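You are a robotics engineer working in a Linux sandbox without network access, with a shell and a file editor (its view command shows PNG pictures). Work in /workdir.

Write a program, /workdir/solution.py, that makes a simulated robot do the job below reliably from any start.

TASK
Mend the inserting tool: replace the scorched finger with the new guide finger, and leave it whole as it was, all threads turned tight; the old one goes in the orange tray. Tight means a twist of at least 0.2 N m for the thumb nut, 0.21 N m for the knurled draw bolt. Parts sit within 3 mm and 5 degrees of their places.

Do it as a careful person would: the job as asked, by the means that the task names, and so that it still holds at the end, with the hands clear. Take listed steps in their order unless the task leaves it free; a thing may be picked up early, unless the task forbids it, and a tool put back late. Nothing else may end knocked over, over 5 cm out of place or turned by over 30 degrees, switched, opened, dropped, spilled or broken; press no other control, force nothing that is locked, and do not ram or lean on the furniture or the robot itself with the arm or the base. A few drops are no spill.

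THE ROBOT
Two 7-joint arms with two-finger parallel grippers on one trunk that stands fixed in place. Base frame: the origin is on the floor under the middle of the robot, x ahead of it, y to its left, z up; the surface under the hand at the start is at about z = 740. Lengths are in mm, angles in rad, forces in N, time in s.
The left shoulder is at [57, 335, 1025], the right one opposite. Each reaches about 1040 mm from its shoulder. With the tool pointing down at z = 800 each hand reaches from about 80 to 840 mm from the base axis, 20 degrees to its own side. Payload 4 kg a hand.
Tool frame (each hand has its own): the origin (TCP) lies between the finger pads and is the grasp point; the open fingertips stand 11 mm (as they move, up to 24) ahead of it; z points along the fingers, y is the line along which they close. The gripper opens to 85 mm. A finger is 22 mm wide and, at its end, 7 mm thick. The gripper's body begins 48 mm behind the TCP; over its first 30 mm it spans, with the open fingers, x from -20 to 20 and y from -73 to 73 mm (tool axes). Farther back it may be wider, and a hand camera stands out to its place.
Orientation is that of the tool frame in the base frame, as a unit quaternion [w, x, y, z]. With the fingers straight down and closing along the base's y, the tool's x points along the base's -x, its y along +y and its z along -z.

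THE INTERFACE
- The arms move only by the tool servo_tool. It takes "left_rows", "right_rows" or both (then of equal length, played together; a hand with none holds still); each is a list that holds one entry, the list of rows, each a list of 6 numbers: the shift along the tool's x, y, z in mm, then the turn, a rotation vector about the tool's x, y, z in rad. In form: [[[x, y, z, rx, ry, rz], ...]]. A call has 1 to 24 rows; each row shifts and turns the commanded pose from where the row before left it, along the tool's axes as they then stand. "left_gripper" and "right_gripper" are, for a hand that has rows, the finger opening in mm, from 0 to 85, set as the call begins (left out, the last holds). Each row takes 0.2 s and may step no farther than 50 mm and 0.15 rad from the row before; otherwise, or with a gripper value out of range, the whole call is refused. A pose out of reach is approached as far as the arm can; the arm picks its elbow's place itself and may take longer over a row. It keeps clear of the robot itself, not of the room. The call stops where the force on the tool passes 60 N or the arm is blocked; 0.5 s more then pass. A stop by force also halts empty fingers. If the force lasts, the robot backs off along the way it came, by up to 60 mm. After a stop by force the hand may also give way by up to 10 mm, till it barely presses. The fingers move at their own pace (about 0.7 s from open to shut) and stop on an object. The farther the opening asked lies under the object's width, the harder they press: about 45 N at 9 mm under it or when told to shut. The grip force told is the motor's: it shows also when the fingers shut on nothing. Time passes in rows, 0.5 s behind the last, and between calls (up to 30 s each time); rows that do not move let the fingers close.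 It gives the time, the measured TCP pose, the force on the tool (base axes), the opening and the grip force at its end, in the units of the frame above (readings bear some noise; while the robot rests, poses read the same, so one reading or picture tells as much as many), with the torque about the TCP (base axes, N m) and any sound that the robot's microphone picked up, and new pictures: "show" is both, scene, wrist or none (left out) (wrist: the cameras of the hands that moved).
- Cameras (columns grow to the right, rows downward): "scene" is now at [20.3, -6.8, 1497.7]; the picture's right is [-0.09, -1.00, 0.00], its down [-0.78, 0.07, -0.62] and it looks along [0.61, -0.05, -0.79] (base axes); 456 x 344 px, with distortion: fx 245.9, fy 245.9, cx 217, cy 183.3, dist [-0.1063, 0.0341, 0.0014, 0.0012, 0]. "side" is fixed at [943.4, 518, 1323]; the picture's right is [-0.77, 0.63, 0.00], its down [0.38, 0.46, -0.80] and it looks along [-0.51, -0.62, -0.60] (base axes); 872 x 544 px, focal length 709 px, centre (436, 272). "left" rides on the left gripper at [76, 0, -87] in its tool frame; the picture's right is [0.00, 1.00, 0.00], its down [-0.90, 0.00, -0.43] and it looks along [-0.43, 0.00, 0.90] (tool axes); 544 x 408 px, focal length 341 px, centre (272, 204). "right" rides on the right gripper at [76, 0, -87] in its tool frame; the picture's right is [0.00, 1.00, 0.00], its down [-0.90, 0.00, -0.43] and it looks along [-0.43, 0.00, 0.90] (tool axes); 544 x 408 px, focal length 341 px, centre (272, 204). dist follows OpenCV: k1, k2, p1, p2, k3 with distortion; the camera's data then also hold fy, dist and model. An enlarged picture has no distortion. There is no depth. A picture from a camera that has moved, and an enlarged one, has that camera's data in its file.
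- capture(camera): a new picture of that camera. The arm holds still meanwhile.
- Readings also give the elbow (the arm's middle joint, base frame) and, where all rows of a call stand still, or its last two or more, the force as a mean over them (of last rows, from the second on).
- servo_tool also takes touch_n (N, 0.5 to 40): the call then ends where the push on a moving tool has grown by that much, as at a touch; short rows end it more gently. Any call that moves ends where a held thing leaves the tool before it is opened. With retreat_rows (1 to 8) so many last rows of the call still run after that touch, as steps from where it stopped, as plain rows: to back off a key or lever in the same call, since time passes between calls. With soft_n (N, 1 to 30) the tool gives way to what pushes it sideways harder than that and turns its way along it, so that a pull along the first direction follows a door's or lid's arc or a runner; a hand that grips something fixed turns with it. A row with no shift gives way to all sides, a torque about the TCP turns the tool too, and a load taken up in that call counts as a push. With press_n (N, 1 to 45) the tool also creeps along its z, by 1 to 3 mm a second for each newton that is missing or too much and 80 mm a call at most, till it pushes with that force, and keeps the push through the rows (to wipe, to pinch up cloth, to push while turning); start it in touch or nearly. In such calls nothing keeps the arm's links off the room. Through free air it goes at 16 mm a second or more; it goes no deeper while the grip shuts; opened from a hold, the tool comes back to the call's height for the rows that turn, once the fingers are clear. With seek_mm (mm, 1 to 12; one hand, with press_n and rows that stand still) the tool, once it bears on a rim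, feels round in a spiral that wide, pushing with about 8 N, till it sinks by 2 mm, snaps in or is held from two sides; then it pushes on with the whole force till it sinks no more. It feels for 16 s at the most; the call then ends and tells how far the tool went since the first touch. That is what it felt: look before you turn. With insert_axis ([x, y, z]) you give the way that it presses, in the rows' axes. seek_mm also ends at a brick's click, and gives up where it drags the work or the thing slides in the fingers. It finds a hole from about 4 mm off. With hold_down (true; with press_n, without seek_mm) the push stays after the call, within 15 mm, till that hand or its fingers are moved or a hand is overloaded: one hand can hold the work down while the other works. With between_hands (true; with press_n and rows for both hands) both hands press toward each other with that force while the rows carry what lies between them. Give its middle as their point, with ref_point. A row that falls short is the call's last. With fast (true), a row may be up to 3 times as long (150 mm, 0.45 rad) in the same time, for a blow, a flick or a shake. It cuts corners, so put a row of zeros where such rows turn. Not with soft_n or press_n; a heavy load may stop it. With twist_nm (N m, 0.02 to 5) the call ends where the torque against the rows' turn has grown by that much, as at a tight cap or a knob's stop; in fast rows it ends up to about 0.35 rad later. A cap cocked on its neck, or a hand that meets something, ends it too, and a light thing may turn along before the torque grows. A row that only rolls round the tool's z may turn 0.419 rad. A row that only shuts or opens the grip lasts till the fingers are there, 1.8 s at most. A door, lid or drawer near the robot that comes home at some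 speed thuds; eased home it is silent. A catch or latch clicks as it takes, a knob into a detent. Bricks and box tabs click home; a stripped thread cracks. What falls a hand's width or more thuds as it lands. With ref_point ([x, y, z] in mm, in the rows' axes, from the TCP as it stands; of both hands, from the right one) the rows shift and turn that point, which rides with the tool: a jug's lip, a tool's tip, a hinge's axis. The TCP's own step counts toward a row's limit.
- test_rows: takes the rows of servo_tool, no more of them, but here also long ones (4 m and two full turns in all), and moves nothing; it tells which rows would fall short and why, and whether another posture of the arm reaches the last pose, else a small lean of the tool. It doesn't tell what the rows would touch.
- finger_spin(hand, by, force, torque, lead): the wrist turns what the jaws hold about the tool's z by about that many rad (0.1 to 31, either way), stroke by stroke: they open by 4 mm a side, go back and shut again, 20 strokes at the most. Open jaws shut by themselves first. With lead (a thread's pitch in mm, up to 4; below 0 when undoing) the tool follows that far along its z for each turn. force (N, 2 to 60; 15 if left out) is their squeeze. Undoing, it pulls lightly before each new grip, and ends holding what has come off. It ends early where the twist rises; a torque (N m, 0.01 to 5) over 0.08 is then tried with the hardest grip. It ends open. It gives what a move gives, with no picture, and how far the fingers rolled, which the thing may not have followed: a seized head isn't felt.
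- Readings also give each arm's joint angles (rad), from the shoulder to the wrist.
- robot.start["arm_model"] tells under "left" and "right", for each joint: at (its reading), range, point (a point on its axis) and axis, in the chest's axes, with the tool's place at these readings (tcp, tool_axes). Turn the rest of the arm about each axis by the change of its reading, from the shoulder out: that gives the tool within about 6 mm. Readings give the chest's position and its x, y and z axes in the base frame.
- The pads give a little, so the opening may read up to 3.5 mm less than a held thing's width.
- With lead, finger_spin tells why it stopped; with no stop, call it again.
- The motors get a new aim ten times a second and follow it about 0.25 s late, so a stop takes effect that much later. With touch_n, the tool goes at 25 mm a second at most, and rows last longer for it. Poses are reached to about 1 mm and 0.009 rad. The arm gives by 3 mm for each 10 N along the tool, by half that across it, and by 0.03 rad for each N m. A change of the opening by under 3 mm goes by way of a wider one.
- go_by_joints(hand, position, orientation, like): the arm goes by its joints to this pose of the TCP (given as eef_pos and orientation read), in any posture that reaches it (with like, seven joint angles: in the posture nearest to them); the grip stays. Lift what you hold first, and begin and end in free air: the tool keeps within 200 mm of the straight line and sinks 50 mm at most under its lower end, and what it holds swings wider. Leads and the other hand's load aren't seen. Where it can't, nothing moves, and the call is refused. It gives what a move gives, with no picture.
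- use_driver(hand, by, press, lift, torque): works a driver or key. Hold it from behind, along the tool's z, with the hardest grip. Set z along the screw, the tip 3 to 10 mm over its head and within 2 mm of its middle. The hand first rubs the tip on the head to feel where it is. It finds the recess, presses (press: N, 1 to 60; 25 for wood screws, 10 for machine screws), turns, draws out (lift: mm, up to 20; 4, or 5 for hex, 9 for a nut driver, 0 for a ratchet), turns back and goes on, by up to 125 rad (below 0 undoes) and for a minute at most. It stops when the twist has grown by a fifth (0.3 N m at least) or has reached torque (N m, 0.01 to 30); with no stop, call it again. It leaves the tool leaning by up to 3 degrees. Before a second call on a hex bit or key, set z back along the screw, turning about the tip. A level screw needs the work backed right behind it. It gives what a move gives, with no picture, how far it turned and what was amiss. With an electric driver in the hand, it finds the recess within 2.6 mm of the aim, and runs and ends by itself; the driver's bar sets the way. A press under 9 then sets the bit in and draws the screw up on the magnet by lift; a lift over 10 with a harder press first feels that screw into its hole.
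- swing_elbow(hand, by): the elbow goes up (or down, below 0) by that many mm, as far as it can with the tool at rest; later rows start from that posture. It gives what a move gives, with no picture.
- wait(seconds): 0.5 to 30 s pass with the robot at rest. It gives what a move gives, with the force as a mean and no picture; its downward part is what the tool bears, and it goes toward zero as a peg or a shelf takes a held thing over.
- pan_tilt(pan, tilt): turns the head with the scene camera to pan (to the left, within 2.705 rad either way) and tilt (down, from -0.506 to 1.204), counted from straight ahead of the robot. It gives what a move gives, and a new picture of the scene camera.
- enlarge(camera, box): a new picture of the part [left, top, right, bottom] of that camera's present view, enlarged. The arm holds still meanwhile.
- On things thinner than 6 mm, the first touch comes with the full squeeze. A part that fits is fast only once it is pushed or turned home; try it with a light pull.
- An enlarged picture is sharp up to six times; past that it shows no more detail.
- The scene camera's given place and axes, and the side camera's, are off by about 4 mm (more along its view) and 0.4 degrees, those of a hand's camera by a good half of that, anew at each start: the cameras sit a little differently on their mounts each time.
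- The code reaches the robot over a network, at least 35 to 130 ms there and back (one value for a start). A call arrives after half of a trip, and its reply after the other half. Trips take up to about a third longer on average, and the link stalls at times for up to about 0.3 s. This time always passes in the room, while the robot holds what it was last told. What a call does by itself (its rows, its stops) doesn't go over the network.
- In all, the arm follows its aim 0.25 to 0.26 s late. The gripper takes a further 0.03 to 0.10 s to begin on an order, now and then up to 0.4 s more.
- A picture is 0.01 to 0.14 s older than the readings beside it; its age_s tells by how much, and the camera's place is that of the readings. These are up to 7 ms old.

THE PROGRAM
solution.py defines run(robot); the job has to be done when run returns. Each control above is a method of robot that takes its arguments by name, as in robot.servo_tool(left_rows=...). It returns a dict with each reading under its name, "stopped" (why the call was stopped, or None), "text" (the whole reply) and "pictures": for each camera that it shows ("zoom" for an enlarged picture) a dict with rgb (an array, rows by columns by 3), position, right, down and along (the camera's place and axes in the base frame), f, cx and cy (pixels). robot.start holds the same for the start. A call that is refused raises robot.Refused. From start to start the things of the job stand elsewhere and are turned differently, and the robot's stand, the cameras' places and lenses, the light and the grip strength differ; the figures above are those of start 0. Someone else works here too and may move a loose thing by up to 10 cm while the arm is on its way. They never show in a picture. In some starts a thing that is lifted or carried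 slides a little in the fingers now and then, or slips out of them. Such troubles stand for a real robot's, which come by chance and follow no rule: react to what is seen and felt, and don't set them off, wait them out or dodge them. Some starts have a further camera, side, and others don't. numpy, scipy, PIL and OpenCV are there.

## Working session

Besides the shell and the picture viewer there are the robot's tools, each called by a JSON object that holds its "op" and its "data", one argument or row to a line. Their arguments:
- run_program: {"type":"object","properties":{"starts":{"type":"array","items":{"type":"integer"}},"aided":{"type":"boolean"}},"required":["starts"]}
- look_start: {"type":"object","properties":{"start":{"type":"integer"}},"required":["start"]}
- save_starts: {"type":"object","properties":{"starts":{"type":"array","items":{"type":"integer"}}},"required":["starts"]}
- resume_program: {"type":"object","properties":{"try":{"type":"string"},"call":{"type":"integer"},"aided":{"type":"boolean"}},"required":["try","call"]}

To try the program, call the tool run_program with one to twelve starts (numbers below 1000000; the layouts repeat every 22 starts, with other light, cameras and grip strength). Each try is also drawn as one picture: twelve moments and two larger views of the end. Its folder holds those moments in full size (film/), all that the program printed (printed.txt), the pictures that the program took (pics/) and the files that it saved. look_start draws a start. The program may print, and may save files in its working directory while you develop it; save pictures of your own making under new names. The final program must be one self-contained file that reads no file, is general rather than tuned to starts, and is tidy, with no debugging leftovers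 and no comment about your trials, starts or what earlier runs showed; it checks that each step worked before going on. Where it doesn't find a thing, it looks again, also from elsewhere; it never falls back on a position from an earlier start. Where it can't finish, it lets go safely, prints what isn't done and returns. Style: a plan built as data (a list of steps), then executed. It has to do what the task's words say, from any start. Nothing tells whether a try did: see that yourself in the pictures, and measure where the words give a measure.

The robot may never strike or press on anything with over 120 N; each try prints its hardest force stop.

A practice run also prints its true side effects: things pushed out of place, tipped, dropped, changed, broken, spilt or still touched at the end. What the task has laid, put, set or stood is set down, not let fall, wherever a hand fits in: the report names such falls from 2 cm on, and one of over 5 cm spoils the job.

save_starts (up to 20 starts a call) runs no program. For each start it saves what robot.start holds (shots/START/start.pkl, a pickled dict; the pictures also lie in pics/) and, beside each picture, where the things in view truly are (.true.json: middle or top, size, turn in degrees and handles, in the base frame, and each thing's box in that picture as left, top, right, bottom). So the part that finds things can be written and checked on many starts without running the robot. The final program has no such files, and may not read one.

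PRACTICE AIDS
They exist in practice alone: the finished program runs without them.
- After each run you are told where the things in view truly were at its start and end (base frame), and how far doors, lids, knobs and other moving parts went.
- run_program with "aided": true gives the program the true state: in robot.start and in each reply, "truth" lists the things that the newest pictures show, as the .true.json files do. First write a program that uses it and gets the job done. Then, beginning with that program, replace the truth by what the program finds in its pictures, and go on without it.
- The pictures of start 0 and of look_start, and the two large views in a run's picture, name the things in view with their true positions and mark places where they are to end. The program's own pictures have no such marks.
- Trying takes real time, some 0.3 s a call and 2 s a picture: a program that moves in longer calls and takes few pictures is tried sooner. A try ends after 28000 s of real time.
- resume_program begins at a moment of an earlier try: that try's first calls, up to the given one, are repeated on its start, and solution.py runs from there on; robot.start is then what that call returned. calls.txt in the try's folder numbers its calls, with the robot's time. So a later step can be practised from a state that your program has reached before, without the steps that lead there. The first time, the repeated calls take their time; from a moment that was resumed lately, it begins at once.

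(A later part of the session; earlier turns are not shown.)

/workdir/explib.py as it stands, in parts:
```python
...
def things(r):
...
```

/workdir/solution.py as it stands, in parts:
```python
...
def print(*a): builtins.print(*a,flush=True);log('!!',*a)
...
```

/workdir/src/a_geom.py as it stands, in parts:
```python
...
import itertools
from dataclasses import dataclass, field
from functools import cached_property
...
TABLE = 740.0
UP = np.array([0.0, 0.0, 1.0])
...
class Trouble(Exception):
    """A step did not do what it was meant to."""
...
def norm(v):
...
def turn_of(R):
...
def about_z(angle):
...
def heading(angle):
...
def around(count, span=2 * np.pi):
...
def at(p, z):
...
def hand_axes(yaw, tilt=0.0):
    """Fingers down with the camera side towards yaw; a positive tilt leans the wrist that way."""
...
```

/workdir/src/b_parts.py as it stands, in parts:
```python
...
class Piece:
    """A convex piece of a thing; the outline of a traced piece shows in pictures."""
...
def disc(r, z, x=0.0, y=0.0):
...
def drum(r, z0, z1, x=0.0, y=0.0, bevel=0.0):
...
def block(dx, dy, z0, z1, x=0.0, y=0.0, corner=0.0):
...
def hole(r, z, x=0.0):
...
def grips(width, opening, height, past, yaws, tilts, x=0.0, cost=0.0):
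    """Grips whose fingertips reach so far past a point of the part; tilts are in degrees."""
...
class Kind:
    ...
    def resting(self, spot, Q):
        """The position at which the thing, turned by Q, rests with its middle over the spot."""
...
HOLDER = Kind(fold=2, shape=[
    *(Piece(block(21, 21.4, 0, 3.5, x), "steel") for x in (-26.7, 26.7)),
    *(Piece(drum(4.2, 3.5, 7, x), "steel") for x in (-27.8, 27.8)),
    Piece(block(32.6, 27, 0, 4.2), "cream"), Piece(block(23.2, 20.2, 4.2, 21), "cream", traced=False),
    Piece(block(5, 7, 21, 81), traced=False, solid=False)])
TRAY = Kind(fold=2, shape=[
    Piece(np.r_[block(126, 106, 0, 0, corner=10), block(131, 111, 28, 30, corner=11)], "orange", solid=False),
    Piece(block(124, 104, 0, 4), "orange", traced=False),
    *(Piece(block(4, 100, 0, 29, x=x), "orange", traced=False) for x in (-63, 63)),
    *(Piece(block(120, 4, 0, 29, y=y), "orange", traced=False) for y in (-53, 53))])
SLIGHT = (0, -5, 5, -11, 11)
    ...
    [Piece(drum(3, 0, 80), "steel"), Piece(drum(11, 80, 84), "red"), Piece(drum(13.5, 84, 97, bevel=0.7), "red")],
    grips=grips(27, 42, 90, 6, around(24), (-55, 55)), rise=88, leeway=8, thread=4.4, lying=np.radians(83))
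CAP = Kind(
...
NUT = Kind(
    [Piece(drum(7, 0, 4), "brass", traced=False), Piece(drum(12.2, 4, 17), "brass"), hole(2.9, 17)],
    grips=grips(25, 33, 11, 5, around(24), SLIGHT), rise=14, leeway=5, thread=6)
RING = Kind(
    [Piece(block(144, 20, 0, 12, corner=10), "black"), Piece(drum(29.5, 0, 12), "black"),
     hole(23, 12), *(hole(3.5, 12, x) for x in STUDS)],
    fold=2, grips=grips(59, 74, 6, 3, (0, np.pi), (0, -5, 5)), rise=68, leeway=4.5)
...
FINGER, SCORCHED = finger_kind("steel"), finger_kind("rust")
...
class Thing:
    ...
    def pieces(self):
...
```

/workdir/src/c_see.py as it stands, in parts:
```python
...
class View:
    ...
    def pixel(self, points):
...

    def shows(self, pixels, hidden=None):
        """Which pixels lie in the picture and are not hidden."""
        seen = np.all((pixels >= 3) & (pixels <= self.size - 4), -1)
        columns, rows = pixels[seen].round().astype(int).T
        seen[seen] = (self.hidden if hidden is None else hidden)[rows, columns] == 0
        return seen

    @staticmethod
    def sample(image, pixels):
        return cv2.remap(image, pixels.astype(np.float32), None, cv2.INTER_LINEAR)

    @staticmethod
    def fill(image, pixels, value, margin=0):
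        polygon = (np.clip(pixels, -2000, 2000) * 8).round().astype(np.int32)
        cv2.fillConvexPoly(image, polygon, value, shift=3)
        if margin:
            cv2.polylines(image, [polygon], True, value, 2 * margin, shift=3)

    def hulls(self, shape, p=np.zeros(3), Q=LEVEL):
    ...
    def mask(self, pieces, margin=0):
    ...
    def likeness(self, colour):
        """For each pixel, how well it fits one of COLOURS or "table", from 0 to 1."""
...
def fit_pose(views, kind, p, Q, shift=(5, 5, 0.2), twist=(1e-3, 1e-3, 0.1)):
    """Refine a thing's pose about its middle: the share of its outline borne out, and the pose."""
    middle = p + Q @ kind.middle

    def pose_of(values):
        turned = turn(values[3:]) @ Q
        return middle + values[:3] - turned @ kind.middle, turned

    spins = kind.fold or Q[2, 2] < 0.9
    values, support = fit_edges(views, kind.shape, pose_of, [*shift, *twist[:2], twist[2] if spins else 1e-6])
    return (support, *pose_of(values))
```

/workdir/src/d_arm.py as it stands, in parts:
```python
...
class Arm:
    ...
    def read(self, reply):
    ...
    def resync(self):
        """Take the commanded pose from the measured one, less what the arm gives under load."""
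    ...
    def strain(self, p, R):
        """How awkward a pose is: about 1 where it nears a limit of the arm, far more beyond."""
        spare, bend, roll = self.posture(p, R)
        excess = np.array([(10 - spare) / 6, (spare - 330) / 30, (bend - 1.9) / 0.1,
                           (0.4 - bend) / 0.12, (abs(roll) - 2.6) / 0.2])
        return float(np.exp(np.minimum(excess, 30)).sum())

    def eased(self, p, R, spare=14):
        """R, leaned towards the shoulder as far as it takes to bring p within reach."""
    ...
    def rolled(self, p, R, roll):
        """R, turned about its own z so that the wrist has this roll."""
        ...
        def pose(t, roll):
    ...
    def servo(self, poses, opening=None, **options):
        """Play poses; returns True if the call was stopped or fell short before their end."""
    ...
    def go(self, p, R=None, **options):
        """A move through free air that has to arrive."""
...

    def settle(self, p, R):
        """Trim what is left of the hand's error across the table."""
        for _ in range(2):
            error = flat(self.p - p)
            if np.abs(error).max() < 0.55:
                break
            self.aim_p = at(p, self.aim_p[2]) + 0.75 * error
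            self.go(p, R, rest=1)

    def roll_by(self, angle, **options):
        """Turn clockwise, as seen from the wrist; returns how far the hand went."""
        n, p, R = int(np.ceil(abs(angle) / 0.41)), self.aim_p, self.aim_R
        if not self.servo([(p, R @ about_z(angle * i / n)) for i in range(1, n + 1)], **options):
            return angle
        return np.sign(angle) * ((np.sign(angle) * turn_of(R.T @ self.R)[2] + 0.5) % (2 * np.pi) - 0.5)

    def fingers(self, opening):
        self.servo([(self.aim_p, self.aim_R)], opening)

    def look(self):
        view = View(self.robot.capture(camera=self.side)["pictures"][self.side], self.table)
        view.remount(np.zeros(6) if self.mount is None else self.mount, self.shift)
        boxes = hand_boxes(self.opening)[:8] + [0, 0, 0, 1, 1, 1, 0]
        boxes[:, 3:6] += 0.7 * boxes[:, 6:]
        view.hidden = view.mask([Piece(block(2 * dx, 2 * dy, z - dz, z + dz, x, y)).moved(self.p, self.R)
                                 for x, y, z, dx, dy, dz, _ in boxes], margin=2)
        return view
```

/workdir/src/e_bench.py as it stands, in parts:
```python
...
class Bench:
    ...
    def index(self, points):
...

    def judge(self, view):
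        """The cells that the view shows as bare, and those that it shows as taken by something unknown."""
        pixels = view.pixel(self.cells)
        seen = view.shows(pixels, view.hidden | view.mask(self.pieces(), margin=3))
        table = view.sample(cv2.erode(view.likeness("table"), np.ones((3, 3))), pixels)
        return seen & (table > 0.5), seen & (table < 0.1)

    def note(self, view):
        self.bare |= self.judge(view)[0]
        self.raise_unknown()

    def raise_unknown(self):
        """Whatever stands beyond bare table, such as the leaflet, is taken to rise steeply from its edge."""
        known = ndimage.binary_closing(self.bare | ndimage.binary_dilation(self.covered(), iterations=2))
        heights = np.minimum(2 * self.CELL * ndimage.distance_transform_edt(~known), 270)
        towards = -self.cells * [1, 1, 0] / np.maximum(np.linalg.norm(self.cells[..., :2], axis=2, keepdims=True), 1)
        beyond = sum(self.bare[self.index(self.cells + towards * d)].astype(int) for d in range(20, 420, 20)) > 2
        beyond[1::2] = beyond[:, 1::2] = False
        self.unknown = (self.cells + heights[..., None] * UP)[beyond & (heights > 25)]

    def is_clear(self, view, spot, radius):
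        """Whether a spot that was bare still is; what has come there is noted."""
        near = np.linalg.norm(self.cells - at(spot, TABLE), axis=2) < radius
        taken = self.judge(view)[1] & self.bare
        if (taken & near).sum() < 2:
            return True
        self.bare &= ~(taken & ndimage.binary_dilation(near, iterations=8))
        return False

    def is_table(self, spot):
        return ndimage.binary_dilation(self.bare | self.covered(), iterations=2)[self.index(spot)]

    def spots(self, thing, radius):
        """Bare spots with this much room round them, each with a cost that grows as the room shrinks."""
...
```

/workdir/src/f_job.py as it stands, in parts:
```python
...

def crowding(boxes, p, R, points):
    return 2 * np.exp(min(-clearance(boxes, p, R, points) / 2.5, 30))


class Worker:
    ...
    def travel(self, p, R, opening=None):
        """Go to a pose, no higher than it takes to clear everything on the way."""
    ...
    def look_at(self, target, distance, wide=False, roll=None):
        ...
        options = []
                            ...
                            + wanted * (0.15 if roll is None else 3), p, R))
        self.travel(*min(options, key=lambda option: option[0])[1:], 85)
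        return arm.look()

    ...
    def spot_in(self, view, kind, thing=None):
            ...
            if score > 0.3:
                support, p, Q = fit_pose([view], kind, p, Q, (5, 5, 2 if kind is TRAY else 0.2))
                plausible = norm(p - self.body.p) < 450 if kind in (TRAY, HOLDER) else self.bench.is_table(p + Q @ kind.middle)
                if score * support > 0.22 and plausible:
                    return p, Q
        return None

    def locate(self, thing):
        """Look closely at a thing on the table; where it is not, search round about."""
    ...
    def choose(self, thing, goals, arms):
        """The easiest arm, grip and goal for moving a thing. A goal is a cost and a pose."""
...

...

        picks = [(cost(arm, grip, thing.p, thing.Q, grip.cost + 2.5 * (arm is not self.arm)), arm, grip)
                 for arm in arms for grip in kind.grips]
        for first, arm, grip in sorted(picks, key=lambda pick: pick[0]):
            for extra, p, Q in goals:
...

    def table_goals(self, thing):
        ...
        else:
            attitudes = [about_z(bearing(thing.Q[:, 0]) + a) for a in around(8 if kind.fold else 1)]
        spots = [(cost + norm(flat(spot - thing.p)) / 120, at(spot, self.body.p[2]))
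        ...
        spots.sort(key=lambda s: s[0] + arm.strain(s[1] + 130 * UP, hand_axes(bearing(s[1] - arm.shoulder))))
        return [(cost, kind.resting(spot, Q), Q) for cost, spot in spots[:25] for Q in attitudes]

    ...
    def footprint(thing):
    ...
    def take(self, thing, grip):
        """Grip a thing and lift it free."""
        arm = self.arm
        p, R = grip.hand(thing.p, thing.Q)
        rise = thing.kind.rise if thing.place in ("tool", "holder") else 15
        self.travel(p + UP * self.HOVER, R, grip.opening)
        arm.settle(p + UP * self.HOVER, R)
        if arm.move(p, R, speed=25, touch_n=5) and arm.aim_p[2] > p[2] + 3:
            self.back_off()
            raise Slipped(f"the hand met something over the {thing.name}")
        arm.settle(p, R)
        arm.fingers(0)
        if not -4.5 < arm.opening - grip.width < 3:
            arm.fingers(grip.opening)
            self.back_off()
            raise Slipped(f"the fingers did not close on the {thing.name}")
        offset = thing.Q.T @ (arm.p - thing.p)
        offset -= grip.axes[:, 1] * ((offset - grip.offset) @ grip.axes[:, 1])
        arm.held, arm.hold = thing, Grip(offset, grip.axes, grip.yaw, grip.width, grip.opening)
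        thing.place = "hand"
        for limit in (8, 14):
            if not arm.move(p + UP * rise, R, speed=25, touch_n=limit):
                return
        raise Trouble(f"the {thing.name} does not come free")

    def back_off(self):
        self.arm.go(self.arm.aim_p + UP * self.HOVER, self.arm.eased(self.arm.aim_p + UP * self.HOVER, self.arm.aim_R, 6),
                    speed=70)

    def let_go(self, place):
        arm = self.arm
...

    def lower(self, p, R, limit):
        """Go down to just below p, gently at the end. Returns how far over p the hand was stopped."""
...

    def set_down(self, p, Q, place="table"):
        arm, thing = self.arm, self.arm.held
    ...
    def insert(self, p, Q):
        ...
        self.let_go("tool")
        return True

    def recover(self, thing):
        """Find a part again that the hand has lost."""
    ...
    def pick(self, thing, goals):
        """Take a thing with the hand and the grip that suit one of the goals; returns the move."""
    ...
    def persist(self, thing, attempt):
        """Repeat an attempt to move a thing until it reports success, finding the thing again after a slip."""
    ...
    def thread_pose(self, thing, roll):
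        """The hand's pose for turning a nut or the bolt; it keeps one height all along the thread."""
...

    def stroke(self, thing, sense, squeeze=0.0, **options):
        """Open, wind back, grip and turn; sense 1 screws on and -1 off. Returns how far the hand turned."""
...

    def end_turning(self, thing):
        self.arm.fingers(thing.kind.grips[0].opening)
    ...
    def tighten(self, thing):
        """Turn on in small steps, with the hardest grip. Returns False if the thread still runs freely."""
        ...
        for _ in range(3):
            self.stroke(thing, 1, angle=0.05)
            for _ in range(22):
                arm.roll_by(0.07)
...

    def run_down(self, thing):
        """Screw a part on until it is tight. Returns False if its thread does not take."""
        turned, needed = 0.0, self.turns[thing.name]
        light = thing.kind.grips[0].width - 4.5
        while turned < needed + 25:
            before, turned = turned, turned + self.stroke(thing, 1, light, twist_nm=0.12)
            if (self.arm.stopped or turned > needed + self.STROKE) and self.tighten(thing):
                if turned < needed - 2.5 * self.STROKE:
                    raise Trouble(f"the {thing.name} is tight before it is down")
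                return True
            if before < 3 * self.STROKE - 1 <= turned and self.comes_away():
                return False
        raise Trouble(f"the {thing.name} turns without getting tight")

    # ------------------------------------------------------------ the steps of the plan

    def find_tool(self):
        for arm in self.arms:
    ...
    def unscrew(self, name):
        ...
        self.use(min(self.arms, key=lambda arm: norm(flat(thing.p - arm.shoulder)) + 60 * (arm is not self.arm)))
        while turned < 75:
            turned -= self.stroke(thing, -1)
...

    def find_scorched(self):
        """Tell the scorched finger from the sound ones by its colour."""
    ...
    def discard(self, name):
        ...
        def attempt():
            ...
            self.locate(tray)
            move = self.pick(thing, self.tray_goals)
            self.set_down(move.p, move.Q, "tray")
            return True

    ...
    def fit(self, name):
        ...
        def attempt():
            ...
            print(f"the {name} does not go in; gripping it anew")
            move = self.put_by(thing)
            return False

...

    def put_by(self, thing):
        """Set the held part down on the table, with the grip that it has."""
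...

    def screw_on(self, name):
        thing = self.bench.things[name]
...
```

```bash
cd /workdir; cp -r src src_029; python3 - <<'E'
def sub(p,*pairs):
    s=open(p).read()
    for a,b in zip(pairs[::2],pairs[1::2]):
        assert s.count(a)==1,(p,a,s.count(a));s=s.replace(a,b)
    open(p,'w').write(s)
def between(p,a,b,new):
    s=open(p).read();i=s.index(a);j=s.index(b,i) if b else len(s);open(p,'w').write(s[:i]+new+s[j:])
import inspect
open('ed.py','w').write('''def sub(p,*pairs):
    p='/workdir/src/'+p;s=open(p).read()
    for a,b in zip(pairs[::2],pairs[1::2]):
        assert s.count(a)==1,(p,a,s.count(a));s=s.replace(a,b)
    open(p,'w').write(s)
def between(p,a,b,new):
    p='/workdir/src/'+p;s=open(p).read();i=s.index(a);j=s.index(b,i) if b else len(s);open(p,'w').write(s[:i]+new+s[j:])
''')
E
python3 - <<'E'
from ed import *
sub('a_geom.py','import dataclass, field','import dataclass, replace')
sub('b_parts.py','''    [Piece(block(144, 20, 0, 12, corner=10), "black"), Piece(drum(29.5, 0, 12), "black"),
     hole(23, 12),''','''    [Piece(block(144, 18.4, 0, 12, corner=9.2), "black"), Piece(drum(29.5, 0, 12), "black"),
     hole(23.3, 12),''','np.radians(83)','np.radians(82.5)',
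 'grips=grips(25, 33, 11, 5, around(24), SLIGHT), rise=14','grips=grips(25, 33, 11, 5, around(24), (0,)), rise=14')
sub('c_see.py','''    return (support, *pose_of(values))
''','''    return (support, *pose_of(values))


def best_fit(view, kind, p, Q, sink=0.2):
    """The best of several fits that begin round a rough pose."""
    starts = [p] + [p + 2.5 * heading(a) for a in around(4)]
    return max((fit_pose([view], kind, start, Q, (5, 5, sink)) for start in starts), key=lambda fit: fit[0])
''')
sub('d_arm.py','''(0.4 - bend) / 0.12, (abs(roll) - 2.6) / 0.2])''','''(0.4 - bend) / 0.12, (abs(roll - 0.25 * self.outward) - 2.3) / 0.2])''')
between('d_arm.py','    def roll_by','    def fingers','''    def rolling(self, angle, p):
        """Poses at p that turn the hand clockwise, as seen from the wrist."""
        n = int(np.ceil(abs(angle) / 0.41))
        return [(p, self.aim_R @ about_z(angle * i / n)) for i in range(1, n + 1)]

    def roll_to(self, R, sense):
        """The roll, in this sense, that brings the hand round to R."""
        return sense * ((sense * turn_of(self.aim_R.T @ R)[2] + 0.5) % (2 * np.pi) - 0.5)

    def roll_by(self, angle, sink=0.0, **options):
        """Sink a little and then roll; returns how far the hand went."""
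        p, R = self.aim_p - sink * UP, self.aim_R
        if self.servo([(p, R)] * bool(sink) + self.rolling(angle, p), **options):
            return -self.roll_to(R, -np.sign(angle))
        return angle

''')
sub('d_arm.py','''for x, y, z, dx, dy, dz, _ in boxes], margin=2)
''','''for x, y, z, dx, dy, dz, _ in boxes], margin=2)
        if self.held:
            view.hidden |= view.mask(self.held.pieces(), margin=12)
''')
between('e_bench.py','    def judge','    def raise_unknown','''    def note(self, view):
        """Mark the cells that the view shows as bare."""
        pixels = view.pixel(self.cells)
        seen = view.shows(pixels, view.hidden | view.mask(self.pieces(), margin=3))
        self.bare |= seen & (view.sample(cv2.erode(view.likeness("table"), np.ones((3, 3))), pixels) > 0.5)
        self.raise_unknown()

    def give_up(self, spot, radius):
        """Do not count on the table round this spot any more."""
        self.bare &= np.linalg.norm(self.cells - at(spot, TABLE), axis=2) > radius

''')
between('e_bench.py','    def is_clear','    def is_table','')
sub('f_job.py','''        self.travel(*min(options, key=lambda option: option[0])[1:], 85)''','''        self.travel(*min(options, key=lambda option: option[0])[1:], None if arm.held else 85)''')
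between('f_job.py','                support, p, Q = fit_pose([view], kind, p, Q, (5, 5, 2 if','                if score * support > 0.22','''                support, p, Q = best_fit(view, kind, p, Q, 2 if kind is TRAY else 0.2)
                fixture = kind in (TRAY, HOLDER)
                plausible = norm(p - self.body.p) < 450 if fixture else self.bench.is_table(p + Q @ kind.middle)
''')
sub('f_job.py','''        picks = [(cost(arm, grip, thing.p, thing.Q, grip.cost + 2.5 * (arm is not self.arm)), arm, grip)
                 for arm in arms for grip in kind.grips]
''','''        if thing.place == "hand":
            picks = [(0, self.arm, self.arm.hold)]
        else:
            picks = [(cost(arm, grip, thing.p, thing.Q, grip.cost + 2.5 * (arm is not self.arm)), arm, grip)
                     for arm in arms for grip in kind.grips]
''','''around(8 if kind.fold else 1)]''','''around(8)]''',
'''        return [(cost, kind.resting(spot, Q), Q) for cost, spot in spots[:25] for Q in attitudes]''',
'''        return [(cost + 0.1 * norm(turn_of(Q @ thing.Q.T)), kind.resting(spot, Q), Q)
                for cost, spot in spots[:20] for Q in attitudes]''',
'''    @staticmethod
    def seat_goals(thing):
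        p, Q = thing.seat
''','''    def seat_goals(self, thing):
        p, Q = thing.seat
        if thing.kind is NUT:
            Q = self.thread_pose(thing, 0)[1] @ hand_axes(0).T
''')
between('f_job.py','        offset = thing.Q.T @ (arm.p - thing.p)','        for limit in (8, 14)','''        self.hold_on(thing, grip)
''')
between('f_job.py','    def back_off','    def let_go','''    def hold_on(self, thing, grip):
        """Note how the thing sits between the shut fingers, which have centred it."""
        arm = self.arm
        offset, axes = thing.Q.T @ (arm.p - thing.p), thing.Q.T @ arm.aim_R
        arm.hold = replace(grip, offset=offset - axes[:, 1] * (offset @ axes[:, 1]), axes=axes)
        arm.held, thing.place = thing, "hand"

    def back_off(self):
        p = self.arm.aim_p + UP * self.HOVER
        self.arm.go(p, self.arm.eased(p, self.arm.aim_R, 6), speed=70)

''')
between('f_job.py','    def set_down','    def recover','''    def is_free(self, spot, radius, colour):
        """Whether the hand camera shows nothing but this colour round a spot, apart from known things."""
        view, tray = self.arm.look(), self.bench.things["tray"]
        known = view.mask(self.bench.pieces(tray if colour == "orange" else None), margin=8)
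        area = view.mask([Piece(disc(radius, 0) + spot)]) > view.hidden | known
        return (view.likeness(colour)[area] < 0.2).sum() <= 0.08 * area.sum()

    def put_down(self, goals, place):
        """Set the held part down on the table or in the tray, after a last look at the spot."""
        arm, thing = self.arm, self.arm.held
        for _ in range(self.TRIES):
            move = self.choose(thing, goals(thing), [arm])
            hand, R = arm.hold.hand(move.p, move.Q)
            spot = move.p + move.Q @ thing.kind.middle
            if place == "tray":
                landing = self.bench.things["tray"].p + 4 * UP, 45, "orange"
            else:
                landing = at(spot, self.body.p[2]), self.footprint(thing) + 22, "table"
            self.travel(hand + self.HOVER * UP, R)
            if self.is_free(*landing):
                if -6 < self.lower(hand, R, 3) < 10:
                    thing.p, thing.Q = at(thing.p, move.p[2]), move.Q
                    return self.let_go(place)
                self.back_off()
            print(f"the place for the {thing.name} is not as it was; choosing anew")
            if place == "tray":
                self.locate(self.bench.things["tray"])
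            else:
                self.bench.give_up(spot, landing[1] + 20)
        raise Trouble(f"the {thing.name} could not be set down")

    def insert(self, p, Q):
        """Lower the held part into its seat, feeling round where it catches. Returns whether it went in."""
        arm, thing = self.arm, self.arm.held
        hand, R = arm.hold.hand(p, Q)
        if thing.kind is NUT:
            R = arm.rolled(hand, R, -self.STROKE / 2)
        above = hand + UP * thing.kind.rise
        self.travel(above, R)
        arm.settle(above, R)
        centre, lowest = hand, np.inf
        for shift in FEELING_ROUND:
            if shift.any():
                arm.move(arm.aim_p + 3 * UP, R, speed=20)
                arm.move(at(centre + shift, arm.aim_p[2]), R, speed=20, touch_n=8)
            height = self.lower(centre + shift, R, 7 if shift.any() else 4)
            if height < lowest - 3:
                centre, lowest = at(arm.aim_p, hand[2]), height
            if height < -6:
                break
            if height < thing.kind.leeway and (thing.kind is not NUT or self.starts_thread()):
                if height > 1 and not thing.kind.thread:
                    self.press_home()
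                thing.p, thing.Q = p, Q
                self.let_go("tool")
                return True
        arm.move(at(arm.aim_p, above[2]), R, speed=25, touch_n=12)
        return False

    def press_home(self):
        """Push the held part down while it circles a little."""
        p, R = self.arm.aim_p, self.arm.aim_R
        self.arm.servo([(p + 0.9 * heading(a), R) for a in around(12, 4 * np.pi)] + [(p, R)] * 2, press_n=10)
        self.arm.resync()

''')
between('f_job.py','    def stroke','    def end_turning','''    def regrip(self, thing, sense, squeeze=0.0):
        """Take hold of a nut or the bolt with the wrist wound back for a stroke; sense 1 screws on, -1 off."""
        arm, grip = self.arm, thing.kind.grips[0]
        p, R = self.thread_pose(thing, -sense * self.STROKE / 2)
        if norm(arm.p - p) > 8:
            self.travel(p + UP * self.HOVER, arm.eased(p + UP * self.HOVER, R, 8), grip.opening)
            if arm.move(p, R, speed=25, touch_n=5) and arm.aim_p[2] > p[2] + 3:
                raise Trouble(f"the hand met something over the {thing.name}")
        else:
            arm.fingers(grip.opening)
            arm.servo(arm.rolling(arm.roll_to(R, -sense), arm.aim_p) + [(p, R)] * 2)
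        arm.settle(p, R, 0.9)
        arm.fingers(squeeze)
        if abs(arm.opening - grip.width) > 4.5:
            raise Trouble(f"the {thing.name} is not between the fingers")

    def follows_pull(self):
        """Whether the gripped part rises with a light pull."""
        arm = self.arm
        p, before = arm.aim_p, arm.p[2]
        arm.move(p + 5 * UP, speed=12, touch_n=6)
        return arm.p[2] > before + 2.5 and arm.force[2] > -4

    def starts_thread(self):
        """Give the held nut its first turn, so that it is fast before it is let go."""
        arm = self.arm
        turned = arm.roll_by(self.STROKE, sink=1.2, twist_nm=0.12)
        if not arm.stopped and not self.follows_pull():
            return True
        arm.roll_by(-turned)
        return False

''')
sub('d_arm.py','def settle(self, p, R):','def settle(self, p, R, within=0.6):','.max() < 0.55:','.max() < within:')
sub('f_job.py','''            self.stroke(thing, 1, angle=0.05)
''','''            self.regrip(thing, 1)
''')
between('f_job.py','    def run_down','    # ------------------------------------------------------------ the steps','''    def run_down(self, thing):
        """Screw a part on until it is tight. Returns False if its thread does not take."""
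        arm, needed = self.arm, self.turns[thing.name]
        turned = self.STROKE if thing.kind is NUT else 0.0
        while turned < needed + 25:
            self.regrip(thing, 1, thing.kind.grips[0].width - 4.5)
            before, turned = turned, turned + arm.roll_by(self.STROKE, sink=0.9, twist_nm=0.12)
            if (arm.stopped or turned > needed + self.STROKE) and self.tighten(thing):
                if turned < needed - 2.5 * self.STROKE:
                    raise Trouble(f"the {thing.name} is tight before it is down")
                return True
            if before < 2 * self.STROKE - 1 <= turned and self.follows_pull():
                self.lower(arm.aim_p - 5 * UP, arm.aim_R, 3)
                return False
        raise Trouble(f"the {thing.name} turns without getting tight")

''')
between('f_job.py','        while turned < 75:','    def find_scorched','''        arm = self.arm
        while turned < 75:
            self.regrip(thing, -1)
            turned -= arm.roll_by(-self.STROKE, sink=-0.3)
            before = arm.p
            if turned > 2 * self.STROKE and self.follows_pull():
                self.turns[name] = turned
                thing.p = thing.seat[0] + UP * thing.kind.thread
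                if thing.kind is NUT:
                    thing.p = thing.p + arm.p - before
                    return self.hold_on(thing, NUT.grips[0])
                self.lower(before, arm.aim_R, 3)
                return self.end_turning(thing)
        raise Trouble(f"the {name} does not come off its thread")

    def set_aside(self, name):
        thing = self.bench.things[name]

        def attempt():
            if thing.place == "tool":
                self.take(thing, self.choose(thing, self.table_goals(thing), [self.arm]).grip)
            if thing.place == "hand":
                self.put_down(self.table_goals, "table")
            return True

        self.persist(thing, attempt)

''')
between('f_job.py','            move = self.pick(thing, self.tray_goals)','            return True','''            self.pick(thing, self.tray_goals)
            self.put_down(self.tray_goals, "tray")
''')
sub('f_job.py','''            move = self.put_by(thing)
''','''            if thing.kind is FINGER:
                raise Trouble("the new finger does not go in")
            self.put_down(self.table_goals, "table")
''')
between('f_job.py','    def put_by','    def screw_on','')
sub('f_job.py','''def crowding(''','''FEELING_ROUND = [r * heading(a + r) for r, count in ((0, 1), (1.6, 6), (3.2, 10)) for a in around(count)]


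def crowding(''')
E
grep -n "def pick" -A14 src/f_job.py; python3 mk.py; python3 -m pyflakes solution.py 2>/dev/null | head
```

```text
371:    def pick(self, thing, goals):
372-        """Take a thing with the hand and the grip that suit one of the goals; returns the move."""
373-        self.use(self.choose(thing, goals(thing), self.arms).arm)
374-        if thing.place == "holder":
375-            holder = self.bench.things["holder"]
376-            self.locate(holder)
377-            thing.p, thing.Q = holder.p + 4 * UP, holder.Q
378-        elif thing.place == "table":
379-            self.locate(thing)
380-        move = self.choose(thing, goals(thing), [self.arm])
381-        self.take(thing, move.grip)
382-        return move
383-
384-    def persist(self, thing, attempt):
385-        """Repeat an attempt to move a thing until it reports success, finding the thing again after a slip."""
```

{"op": "run_program", "data": {
  "starts": [26,43,42,29,23,24,27,41],
  "aided": true
}}

```text
start 26: the program ran to its end; ended at 124 s after 50 calls; force stops 0; side effects: it bolt is still touched; picture: runs/030_start26/film.png
truly, at the start (base frame, mm): guide finger middle [696.0, 53.0, 797.0], turned -135.0 degrees; guide finger middle [716.0, 48.0, 797.0], turned -75.0 degrees; guide finger middle [605.0, -124.0, 783.0], turned -135.0 degrees; guide finger middle [691.0, 72.0, 797.0], turned 165.0 degrees; clamp ring middle [711.0, 67.0, 784.0], turned -135.0 degrees; bronze stripper middle [711.0, 67.0, 814.0], turned -135.0 degrees; guide cap middle [711.0, 67.0, 839.0], turned -135.0 degrees; thumb nut middle [755.0, 111.0, 798.0], turned -135.0 degrees; thumb nut middle [667.0, 23.0, 799.0], turned -135.0 degrees; knurled draw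 bolt middle [711.0, 67.0, 818.0], turned -135.0 degrees; scorched finger middle [705.0, 86.0, 797.0], turned 105.0 degrees; orange tray top [435.0, -110.0, 744.0], turned -135.0 degrees; orange tray middle [435.0, -110.0, 755.0], turned -135.0 degrees
truly, at the end (base frame, mm): guide finger middle [696.0, 53.0, 797.0], turned -135.0 degrees; guide finger middle [716.0, 48.0, 797.0], turned -75.0 degrees; guide finger middle [605.0, -124.0, 783.0], turned -135.0 degrees; guide finger middle [691.0, 72.0, 797.0], turned 165.0 degrees; clamp ring middle [711.0, 67.0, 784.0], turned -135.0 degrees; bronze stripper middle [711.0, 67.0, 814.0], turned -135.0 degrees; guide cap middle [711.0, 67.0, 839.0], turned -135.0 degrees; thumb nut middle [755.0, 111.0, 798.0], turned -135.0 degrees; thumb nut middle [667.0, 23.0, 799.0], turned -135.0 degrees; knurled draw bolt middle [711.0, 66.0, 827.0], turned 8.0 degrees; scorched finger middle [705.0, 87.0, 797.0], turned 105.0 degrees; orange tray top [435.0, -110.0, 744.0], turned -135.0 degrees; inserting tool leaflet middle [939.0, 36.0, 873.0], turned -130.0 degrees; orange tray middle [435.0, -110.0, 755.0], turned -135.0 degrees
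FAILED step 2 unscrew ['draw bolt'] call 50: AttributeError 'NoneType' object has no attribute 'name'

start 43: the program ran to its end; ended at 116 s after 46 calls; force stops 0; side effects: it bolt is still touched; picture: runs/030_start43/film.png
truly, at the start (base frame, mm): guide finger middle [630.0, -405.0, 797.0], turned 180.0 degrees; guide finger middle [640.0, -422.0, 797.0], turned -120.0 degrees; guide finger middle [660.0, -422.0, 797.0], turned -60.0 degrees; guide finger middle [670.0, -405.0, 797.0], turned 0.0 degrees; guide finger middle [440.0, -465.0, 783.0], turned 180.0 degrees; guide finger middle [640.0, -388.0, 797.0], turned 120.0 degrees; clamp ring middle [650.0, -405.0, 784.0], turned 180.0 degrees; bronze stripper middle [650.0, -405.0, 814.0], turned -180.0 degrees; guide cap middle [650.0, -405.0, 839.0], turned 180.0 degrees; thumb nut middle [712.0, -405.0, 798.0], turned 180.0 degrees; thumb nut middle [588.0, -405.0, 799.0], turned -180.0 degrees; knurled draw bolt middle [650.0, -405.0, 818.0], turned 180.0 degrees; scorched finger middle [660.0, -388.0, 797.0], turned 60.0 degrees; orange tray top [460.0, -356.0, 744.0], turned -17.0 degrees; inserting tool leaflet middle [710.0, -649.0, 873.0], turned -175.0 degrees; orange tray middle [460.0, -356.0, 755.0], turned -17.0 degrees
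truly, at the end (base frame, mm): guide finger middle [630.0, -405.0, 797.0], turned 180.0 degrees; guide finger middle [640.0, -422.0, 797.0], turned -120.0 degrees; guide finger middle [670.0, -405.0, 797.0], turned 0.0 degrees; guide finger middle [440.0, -465.0, 783.0], turned 180.0 degrees; guide finger middle [640.0, -387.0, 797.0], turned 120.0 degrees; clamp ring middle [650.0, -405.0, 784.0], turned -180.0 degrees; bronze stripper middle [650.0, -405.0, 814.0], turned -180.0 degrees; guide cap middle [650.0, -405.0, 839.0], turned 180.0 degrees; thumb nut middle [712.0, -405.0, 798.0], turned -180.0 degrees; thumb nut middle [588.0, -405.0, 799.0], turned -180.0 degrees; knurled draw bolt middle [650.0, -404.0, 828.0], turned -39.0 degrees; scorched finger middle [660.0, -387.0, 797.0], turned 60.0 degrees; orange tray top [460.0, -356.0, 744.0], turned -17.0 degrees; orange tray middle [460.0, -356.0, 755.0], turned -17.0 degrees; inserting tool leaflet middle [710.0, -649.0, 873.0], turned -175.0 degrees
FAILED step 2 unscrew ['draw bolt'] call 46: AttributeError 'NoneType' object has no attribute 'name'

start 42: the program ran to its end; ended at 122 s after 50 calls; force stops 0; side effects: it bolt is still touched; picture: runs/030_start42/film.png
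truly, at the start (base frame, mm): guide finger middle [705.0, 80.0, 797.0], turned -90.0 degrees; guide finger middle [722.0, 90.0, 797.0], turned -30.0 degrees; guide finger middle [705.0, 120.0, 797.0], turned 90.0 degrees; guide finger middle [765.0, -110.0, 783.0], turned -90.0 degrees; guide finger middle [688.0, 90.0, 797.0], turned -150.0 degrees; clamp ring middle [705.0, 100.0, 784.0], turned -90.0 degrees; bronze stripper middle [705.0, 100.0, 814.0], turned -90.0 degrees; guide cap middle [705.0, 100.0, 839.0], turned -90.0 degrees; thumb nut middle [705.0, 162.0, 798.0], turned -90.0 degrees; thumb nut middle [705.0, 38.0, 799.0], turned -90.0 degrees; knurled draw bolt middle [705.0, 100.0, 818.0], turned -90.0 degrees; scorched finger middle [688.0, 110.0, 797.0], turned 150.0 degrees; orange tray top [770.0, -207.0, 747.0], turned 82.0 degrees
truly, at the end (base frame, mm): guide finger middle [705.0, 80.0, 797.0], turned -90.0 degrees; guide finger middle [722.0, 90.0, 797.0], turned -30.0 degrees; guide finger middle [765.0, -110.0, 783.0], turned -90.0 degrees; guide finger middle [688.0, 90.0, 797.0], turned -150.0 degrees; clamp ring middle [705.0, 100.0, 784.0], turned -90.0 degrees; bronze stripper middle [705.0, 99.0, 814.0], turned -90.0 degrees; guide cap middle [705.0, 100.0, 839.0], turned -90.0 degrees; thumb nut middle [705.0, 162.0, 798.0], turned -90.0 degrees; thumb nut middle [705.0, 38.0, 799.0], turned -90.0 degrees; knurled draw bolt middle [705.0, 99.0, 826.0], turned 54.0 degrees; scorched finger middle [688.0, 110.0, 797.0], turned 150.0 degrees; orange tray top [770.0, -207.0, 747.0], turned 82.0 degrees; inserting tool leaflet middle [982.0, 76.0, 873.0], turned -94.0 degrees; orange tray middle [770.0, -208.0, 758.0], turned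 82.0 degrees
FAILED step 2 unscrew ['draw bolt'] call 50: AttributeError 'NoneType' object has no attribute 'name'

start 29: the program ran to its end; ended at 125 s after 51 calls; force stops 0; side effects: it bolt is still touched; picture: runs/030_start29/film.png
truly, at the start (base frame, mm): guide finger middle [655.0, 30.0, 797.0], turned -90.0 degrees; guide finger middle [672.0, 40.0, 797.0], turned -30.0 degrees; guide finger middle [655.0, 70.0, 797.0], turned 90.0 degrees; guide finger middle [715.0, -160.0, 783.0], turned -90.0 degrees; guide finger middle [638.0, 40.0, 797.0], turned -150.0 degrees; clamp ring middle [655.0, 50.0, 784.0], turned -90.0 degrees; bronze stripper middle [655.0, 50.0, 814.0], turned -90.0 degrees; guide cap middle [655.0, 50.0, 839.0], turned -90.0 degrees; thumb nut middle [655.0, 112.0, 798.0], turned -90.0 degrees; thumb nut middle [655.0, -12.0, 799.0], turned -90.0 degrees; knurled draw bolt middle [655.0, 50.0, 818.0], turned -90.0 degrees; scorched finger middle [638.0, 60.0, 797.0], turned 150.0 degrees; orange tray top [582.0, -88.0, 744.0], turned -21.0 degrees; orange tray middle [582.0, -88.0, 755.0], turned -21.0 degrees
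truly, at the end (base frame, mm): guide finger middle [655.0, 30.0, 797.0], turned -90.0 degrees; guide finger middle [672.0, 40.0, 797.0], turned -30.0 degrees; guide finger middle [715.0, -160.0, 783.0], turned -90.0 degrees; guide finger middle [638.0, 40.0, 797.0], turned -150.0 degrees; clamp ring middle [655.0, 50.0, 784.0], turned -90.0 degrees; bronze stripper middle [656.0, 50.0, 814.0], turned -90.0 degrees; guide cap middle [655.0, 50.0, 839.0], turned -90.0 degrees; thumb nut middle [655.0, 112.0, 798.0], turned -90.0 degrees; thumb nut middle [655.0, -12.0, 799.0], turned -90.0 degrees; knurled draw bolt middle [656.0, 49.0, 827.0], turned 51.0 degrees; scorched finger middle [638.0, 60.0, 797.0], turned 150.0 degrees; orange tray top [582.0, -88.0, 744.0], turned -21.0 degrees; orange tray middle [582.0, -88.0, 755.0], turned -21.0 degrees; inserting tool leaflet middle [954.0, -8.0, 873.0], turned -92.0 degrees
FAILED step 2 unscrew ['draw bolt'] call 51: AttributeError 'NoneType' object has no attribute 'name'

start 23: the program ran to its end; ended at 118 s after 48 calls; force stops 0; side effects: it bolt is still touched; picture: runs/030_start23/film.png
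truly, at the start (base frame, mm): guide finger middle [555.0, 30.0, 797.0], turned -90.0 degrees; guide finger middle [555.0, 70.0, 797.0], turned 90.0 degrees; guide finger middle [615.0, -160.0, 783.0], turned -90.0 degrees; guide finger middle [538.0, 40.0, 797.0], turned -150.0 degrees; clamp ring middle [555.0, 50.0, 784.0], turned -90.0 degrees; bronze stripper middle [555.0, 50.0, 814.0], turned -90.0 degrees; guide cap middle [555.0, 50.0, 839.0], turned -90.0 degrees; thumb nut middle [555.0, 112.0, 798.0], turned -90.0 degrees; thumb nut middle [555.0, -12.0, 799.0], turned -90.0 degrees; knurled draw bolt middle [555.0, 50.0, 818.0], turned -90.0 degrees; scorched finger middle [538.0, 60.0, 797.0], turned 150.0 degrees; orange tray top [500.0, -93.0, 744.0], turned -10.0 degrees; orange tray middle [500.0, -93.0, 755.0], turned -10.0 degrees
truly, at the end (base frame, mm): guide finger middle [555.0, 30.0, 797.0], turned -90.0 degrees; guide finger middle [572.0, 40.0, 797.0], turned -30.0 degrees; guide finger middle [555.0, 70.0, 797.0], turned 90.0 degrees; guide finger middle [615.0, -160.0, 783.0], turned -90.0 degrees; guide finger middle [538.0, 40.0, 797.0], turned -150.0 degrees; clamp ring middle [555.0, 50.0, 784.0], turned -90.0 degrees; bronze stripper middle [555.0, 50.0, 814.0], turned -90.0 degrees; guide cap middle [555.0, 50.0, 839.0], turned -90.0 degrees; thumb nut middle [555.0, 112.0, 798.0], turned -90.0 degrees; thumb nut middle [555.0, -12.0, 799.0], turned -90.0 degrees; knurled draw bolt middle [556.0, 51.0, 827.0], turned 54.0 degrees; scorched finger middle [537.0, 60.0, 797.0], turned 150.0 degrees; orange tray top [500.0, -93.0, 744.0], turned -10.0 degrees; orange tray middle [500.0, -93.0, 755.0], turned -10.0 degrees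; inserting tool leaflet middle [776.0, 27.0, 873.0], turned -78.0 degrees
FAILED step 2 unscrew ['draw bolt'] call 48: AttributeError 'NoneType' object has no attribute 'name'

start 24: the program ran to its end; ended at 105 s after 46 calls; force stops 0; side effects: it bolt is still touched; picture: runs/030_start24/film.png
truly, at the start (base frame, mm): guide finger middle [455.0, 630.0, 797.0], turned -90.0 degrees; guide finger middle [472.0, 640.0, 797.0], turned -30.0 degrees; guide finger middle [472.0, 660.0, 797.0], turned 30.0 degrees; guide finger middle [455.0, 670.0, 797.0], turned 90.0 degrees; guide finger middle [515.0, 440.0, 783.0], turned -90.0 degrees; guide finger middle [437.0, 640.0, 797.0], turned -150.0 degrees; clamp ring middle [455.0, 650.0, 784.0], turned -90.0 degrees; bronze stripper middle [455.0, 650.0, 814.0], turned -90.0 degrees; guide cap middle [455.0, 650.0, 839.0], turned -90.0 degrees; thumb nut middle [455.0, 712.0, 798.0], turned -90.0 degrees; thumb nut middle [455.0, 588.0, 799.0], turned -90.0 degrees; knurled draw bolt middle [455.0, 650.0, 818.0], turned -90.0 degrees; scorched finger middle [437.0, 660.0, 797.0], turned 150.0 degrees; orange tray top [385.0, 330.0, 744.0], turned -90.0 degrees; orange tray middle [385.0, 330.0, 755.0], turned -90.0 degrees; inserting tool leaflet middle [722.0, 699.0, 873.0], turned -96.0 degrees
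truly, at the end (base frame, mm): guide finger middle [455.0, 630.0, 797.0], turned -90.0 degrees; guide finger middle [472.0, 640.0, 797.0], turned -30.0 degrees; guide finger middle [472.0, 660.0, 797.0], turned 30.0 degrees; guide finger middle [455.0, 670.0, 797.0], turned 90.0 degrees; guide finger middle [515.0, 440.0, 783.0], turned -90.0 degrees; guide finger middle [437.0, 640.0, 797.0], turned -150.0 degrees; clamp ring middle [455.0, 650.0, 784.0], turned -90.0 degrees; bronze stripper middle [455.0, 650.0, 814.0], turned -90.0 degrees; guide cap middle [455.0, 650.0, 839.0], turned -90.0 degrees; thumb nut middle [455.0, 712.0, 798.0], turned -90.0 degrees; thumb nut middle [455.0, 588.0, 799.0], turned -90.0 degrees; knurled draw bolt middle [455.0, 649.0, 828.0], turned 52.0 degrees; scorched finger middle [437.0, 660.0, 797.0], turned 150.0 degrees; orange tray top [385.0, 330.0, 744.0], turned -90.0 degrees; inserting tool leaflet middle [722.0, 699.0, 873.0], turned -96.0 degrees; orange tray middle [385.0, 330.0, 755.0], turned -90.0 degrees
FAILED step 2 unscrew ['draw bolt'] call 46: AttributeError 'NoneType' object has no attribute 'name'

start 27: the program ran to its end; ended at 121 s after 47 calls; force stops 0; side effects: it bolt is still touched; picture: runs/030_start27/film.png
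truly, at the start (base frame, mm): guide finger middle [696.0, 53.0, 797.0], turned -135.0 degrees; guide finger middle [730.0, 62.0, 797.0], turned -15.0 degrees; guide finger middle [725.0, 81.0, 797.0], turned 45.0 degrees; guide finger middle [605.0, -124.0, 783.0], turned -135.0 degrees; guide finger middle [691.0, 72.0, 797.0], turned 165.0 degrees; clamp ring middle [711.0, 67.0, 784.0], turned -135.0 degrees; bronze stripper middle [711.0, 67.0, 814.0], turned -135.0 degrees; guide cap middle [711.0, 67.0, 839.0], turned -135.0 degrees; thumb nut middle [755.0, 111.0, 798.0], turned -135.0 degrees; thumb nut middle [667.0, 23.0, 799.0], turned -135.0 degrees; knurled draw bolt middle [711.0, 67.0, 818.0], turned -135.0 degrees; scorched finger middle [705.0, 86.0, 797.0], turned 105.0 degrees; orange tray top [435.0, -110.0, 744.0], turned -135.0 degrees; orange tray middle [435.0, -110.0, 755.0], turned -135.0 degrees; inserting tool leaflet middle [870.0, -103.0, 873.0], turned -145.0 degrees
truly, at the end (base frame, mm): guide finger middle [696.0, 53.0, 797.0], turned -135.0 degrees; guide finger middle [716.0, 48.0, 797.0], turned -75.0 degrees; guide finger middle [730.0, 62.0, 797.0], turned -15.0 degrees; guide finger middle [725.0, 81.0, 797.0], turned 45.0 degrees; guide finger middle [605.0, -124.0, 783.0], turned -135.0 degrees; guide finger middle [691.0, 72.0, 797.0], turned 165.0 degrees; clamp ring middle [711.0, 67.0, 784.0], turned -135.0 degrees; bronze stripper middle [711.0, 67.0, 814.0], turned -135.0 degrees; guide cap middle [711.0, 67.0, 839.0], turned -135.0 degrees; thumb nut middle [755.0, 111.0, 798.0], turned -135.0 degrees; thumb nut middle [667.0, 23.0, 799.0], turned -135.0 degrees; knurled draw bolt middle [710.0, 66.0,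 828.0], turned 7.0 degrees; scorched finger middle [705.0, 87.0, 797.0], turned 105.0 degrees; orange tray top [435.0, -110.0, 744.0], turned -135.0 degrees; inserting tool leaflet middle [870.0, -103.0, 873.0], turned -145.0 degrees; orange tray middle [435.0, -110.0, 755.0], turned -135.0 degrees
FAILED step 2 unscrew ['draw bolt'] call 47: AttributeError 'NoneType' object has no attribute 'name'

start 41: the program ran to its end; ended at 113 s after 47 calls; force stops 0; side effects: it bolt is still touched; picture: runs/030_start41/film.png
truly, at the start (base frame, mm): guide finger middle [555.0, 30.0, 797.0], turned -90.0 degrees; guide finger middle [572.0, 40.0, 797.0], turned -30.0 degrees; guide finger middle [572.0, 60.0, 797.0], turned 30.0 degrees; guide finger middle [555.0, 70.0, 797.0], turned 90.0 degrees; guide finger middle [615.0, -160.0, 783.0], turned -90.0 degrees; guide finger middle [538.0, 40.0, 797.0], turned -150.0 degrees; clamp ring middle [555.0, 50.0, 784.0], turned -90.0 degrees; bronze stripper middle [555.0, 50.0, 814.0], turned -90.0 degrees; guide cap middle [555.0, 50.0, 839.0], turned -90.0 degrees; thumb nut middle [555.0, 112.0, 798.0], turned -90.0 degrees; thumb nut middle [555.0, -12.0, 799.0], turned -90.0 degrees; knurled draw bolt middle [555.0, 50.0, 818.0], turned -90.0 degrees; scorched finger middle [538.0, 60.0, 797.0], turned 150.0 degrees; orange tray top [610.0, -259.0, 746.0], turned 98.0 degrees; orange tray middle [610.0, -260.0, 757.0], turned 98.0 degrees
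truly, at the end (base frame, mm): guide finger middle [555.0, 30.0, 797.0], turned -90.0 degrees; guide finger middle [572.0, 40.0, 797.0], turned -30.0 degrees; guide finger middle [615.0, -160.0, 783.0], turned -90.0 degrees; guide finger middle [538.0, 40.0, 797.0], turned -150.0 degrees; clamp ring middle [555.0, 50.0, 784.0], turned -90.0 degrees; bronze stripper middle [555.0, 50.0, 814.0], turned -90.0 degrees; guide cap middle [555.0, 50.0, 839.0], turned -90.0 degrees; thumb nut middle [555.0, 112.0, 798.0], turned -90.0 degrees; thumb nut middle [555.0, -12.0, 799.0], turned -90.0 degrees; knurled draw bolt middle [555.0, 49.0, 827.0], turned 53.0 degrees; scorched finger middle [537.0, 60.0, 797.0], turned 150.0 degrees; orange tray top [610.0, -259.0, 746.0], turned 98.0 degrees; inserting tool leaflet middle [853.0, 36.0, 873.0], turned -109.0 degrees; orange tray middle [610.0, -260.0, 757.0], turned 98.0 degrees
FAILED step 2 unscrew ['draw bolt'] call 47: AttributeError 'NoneType' object has no attribute 'name'
```

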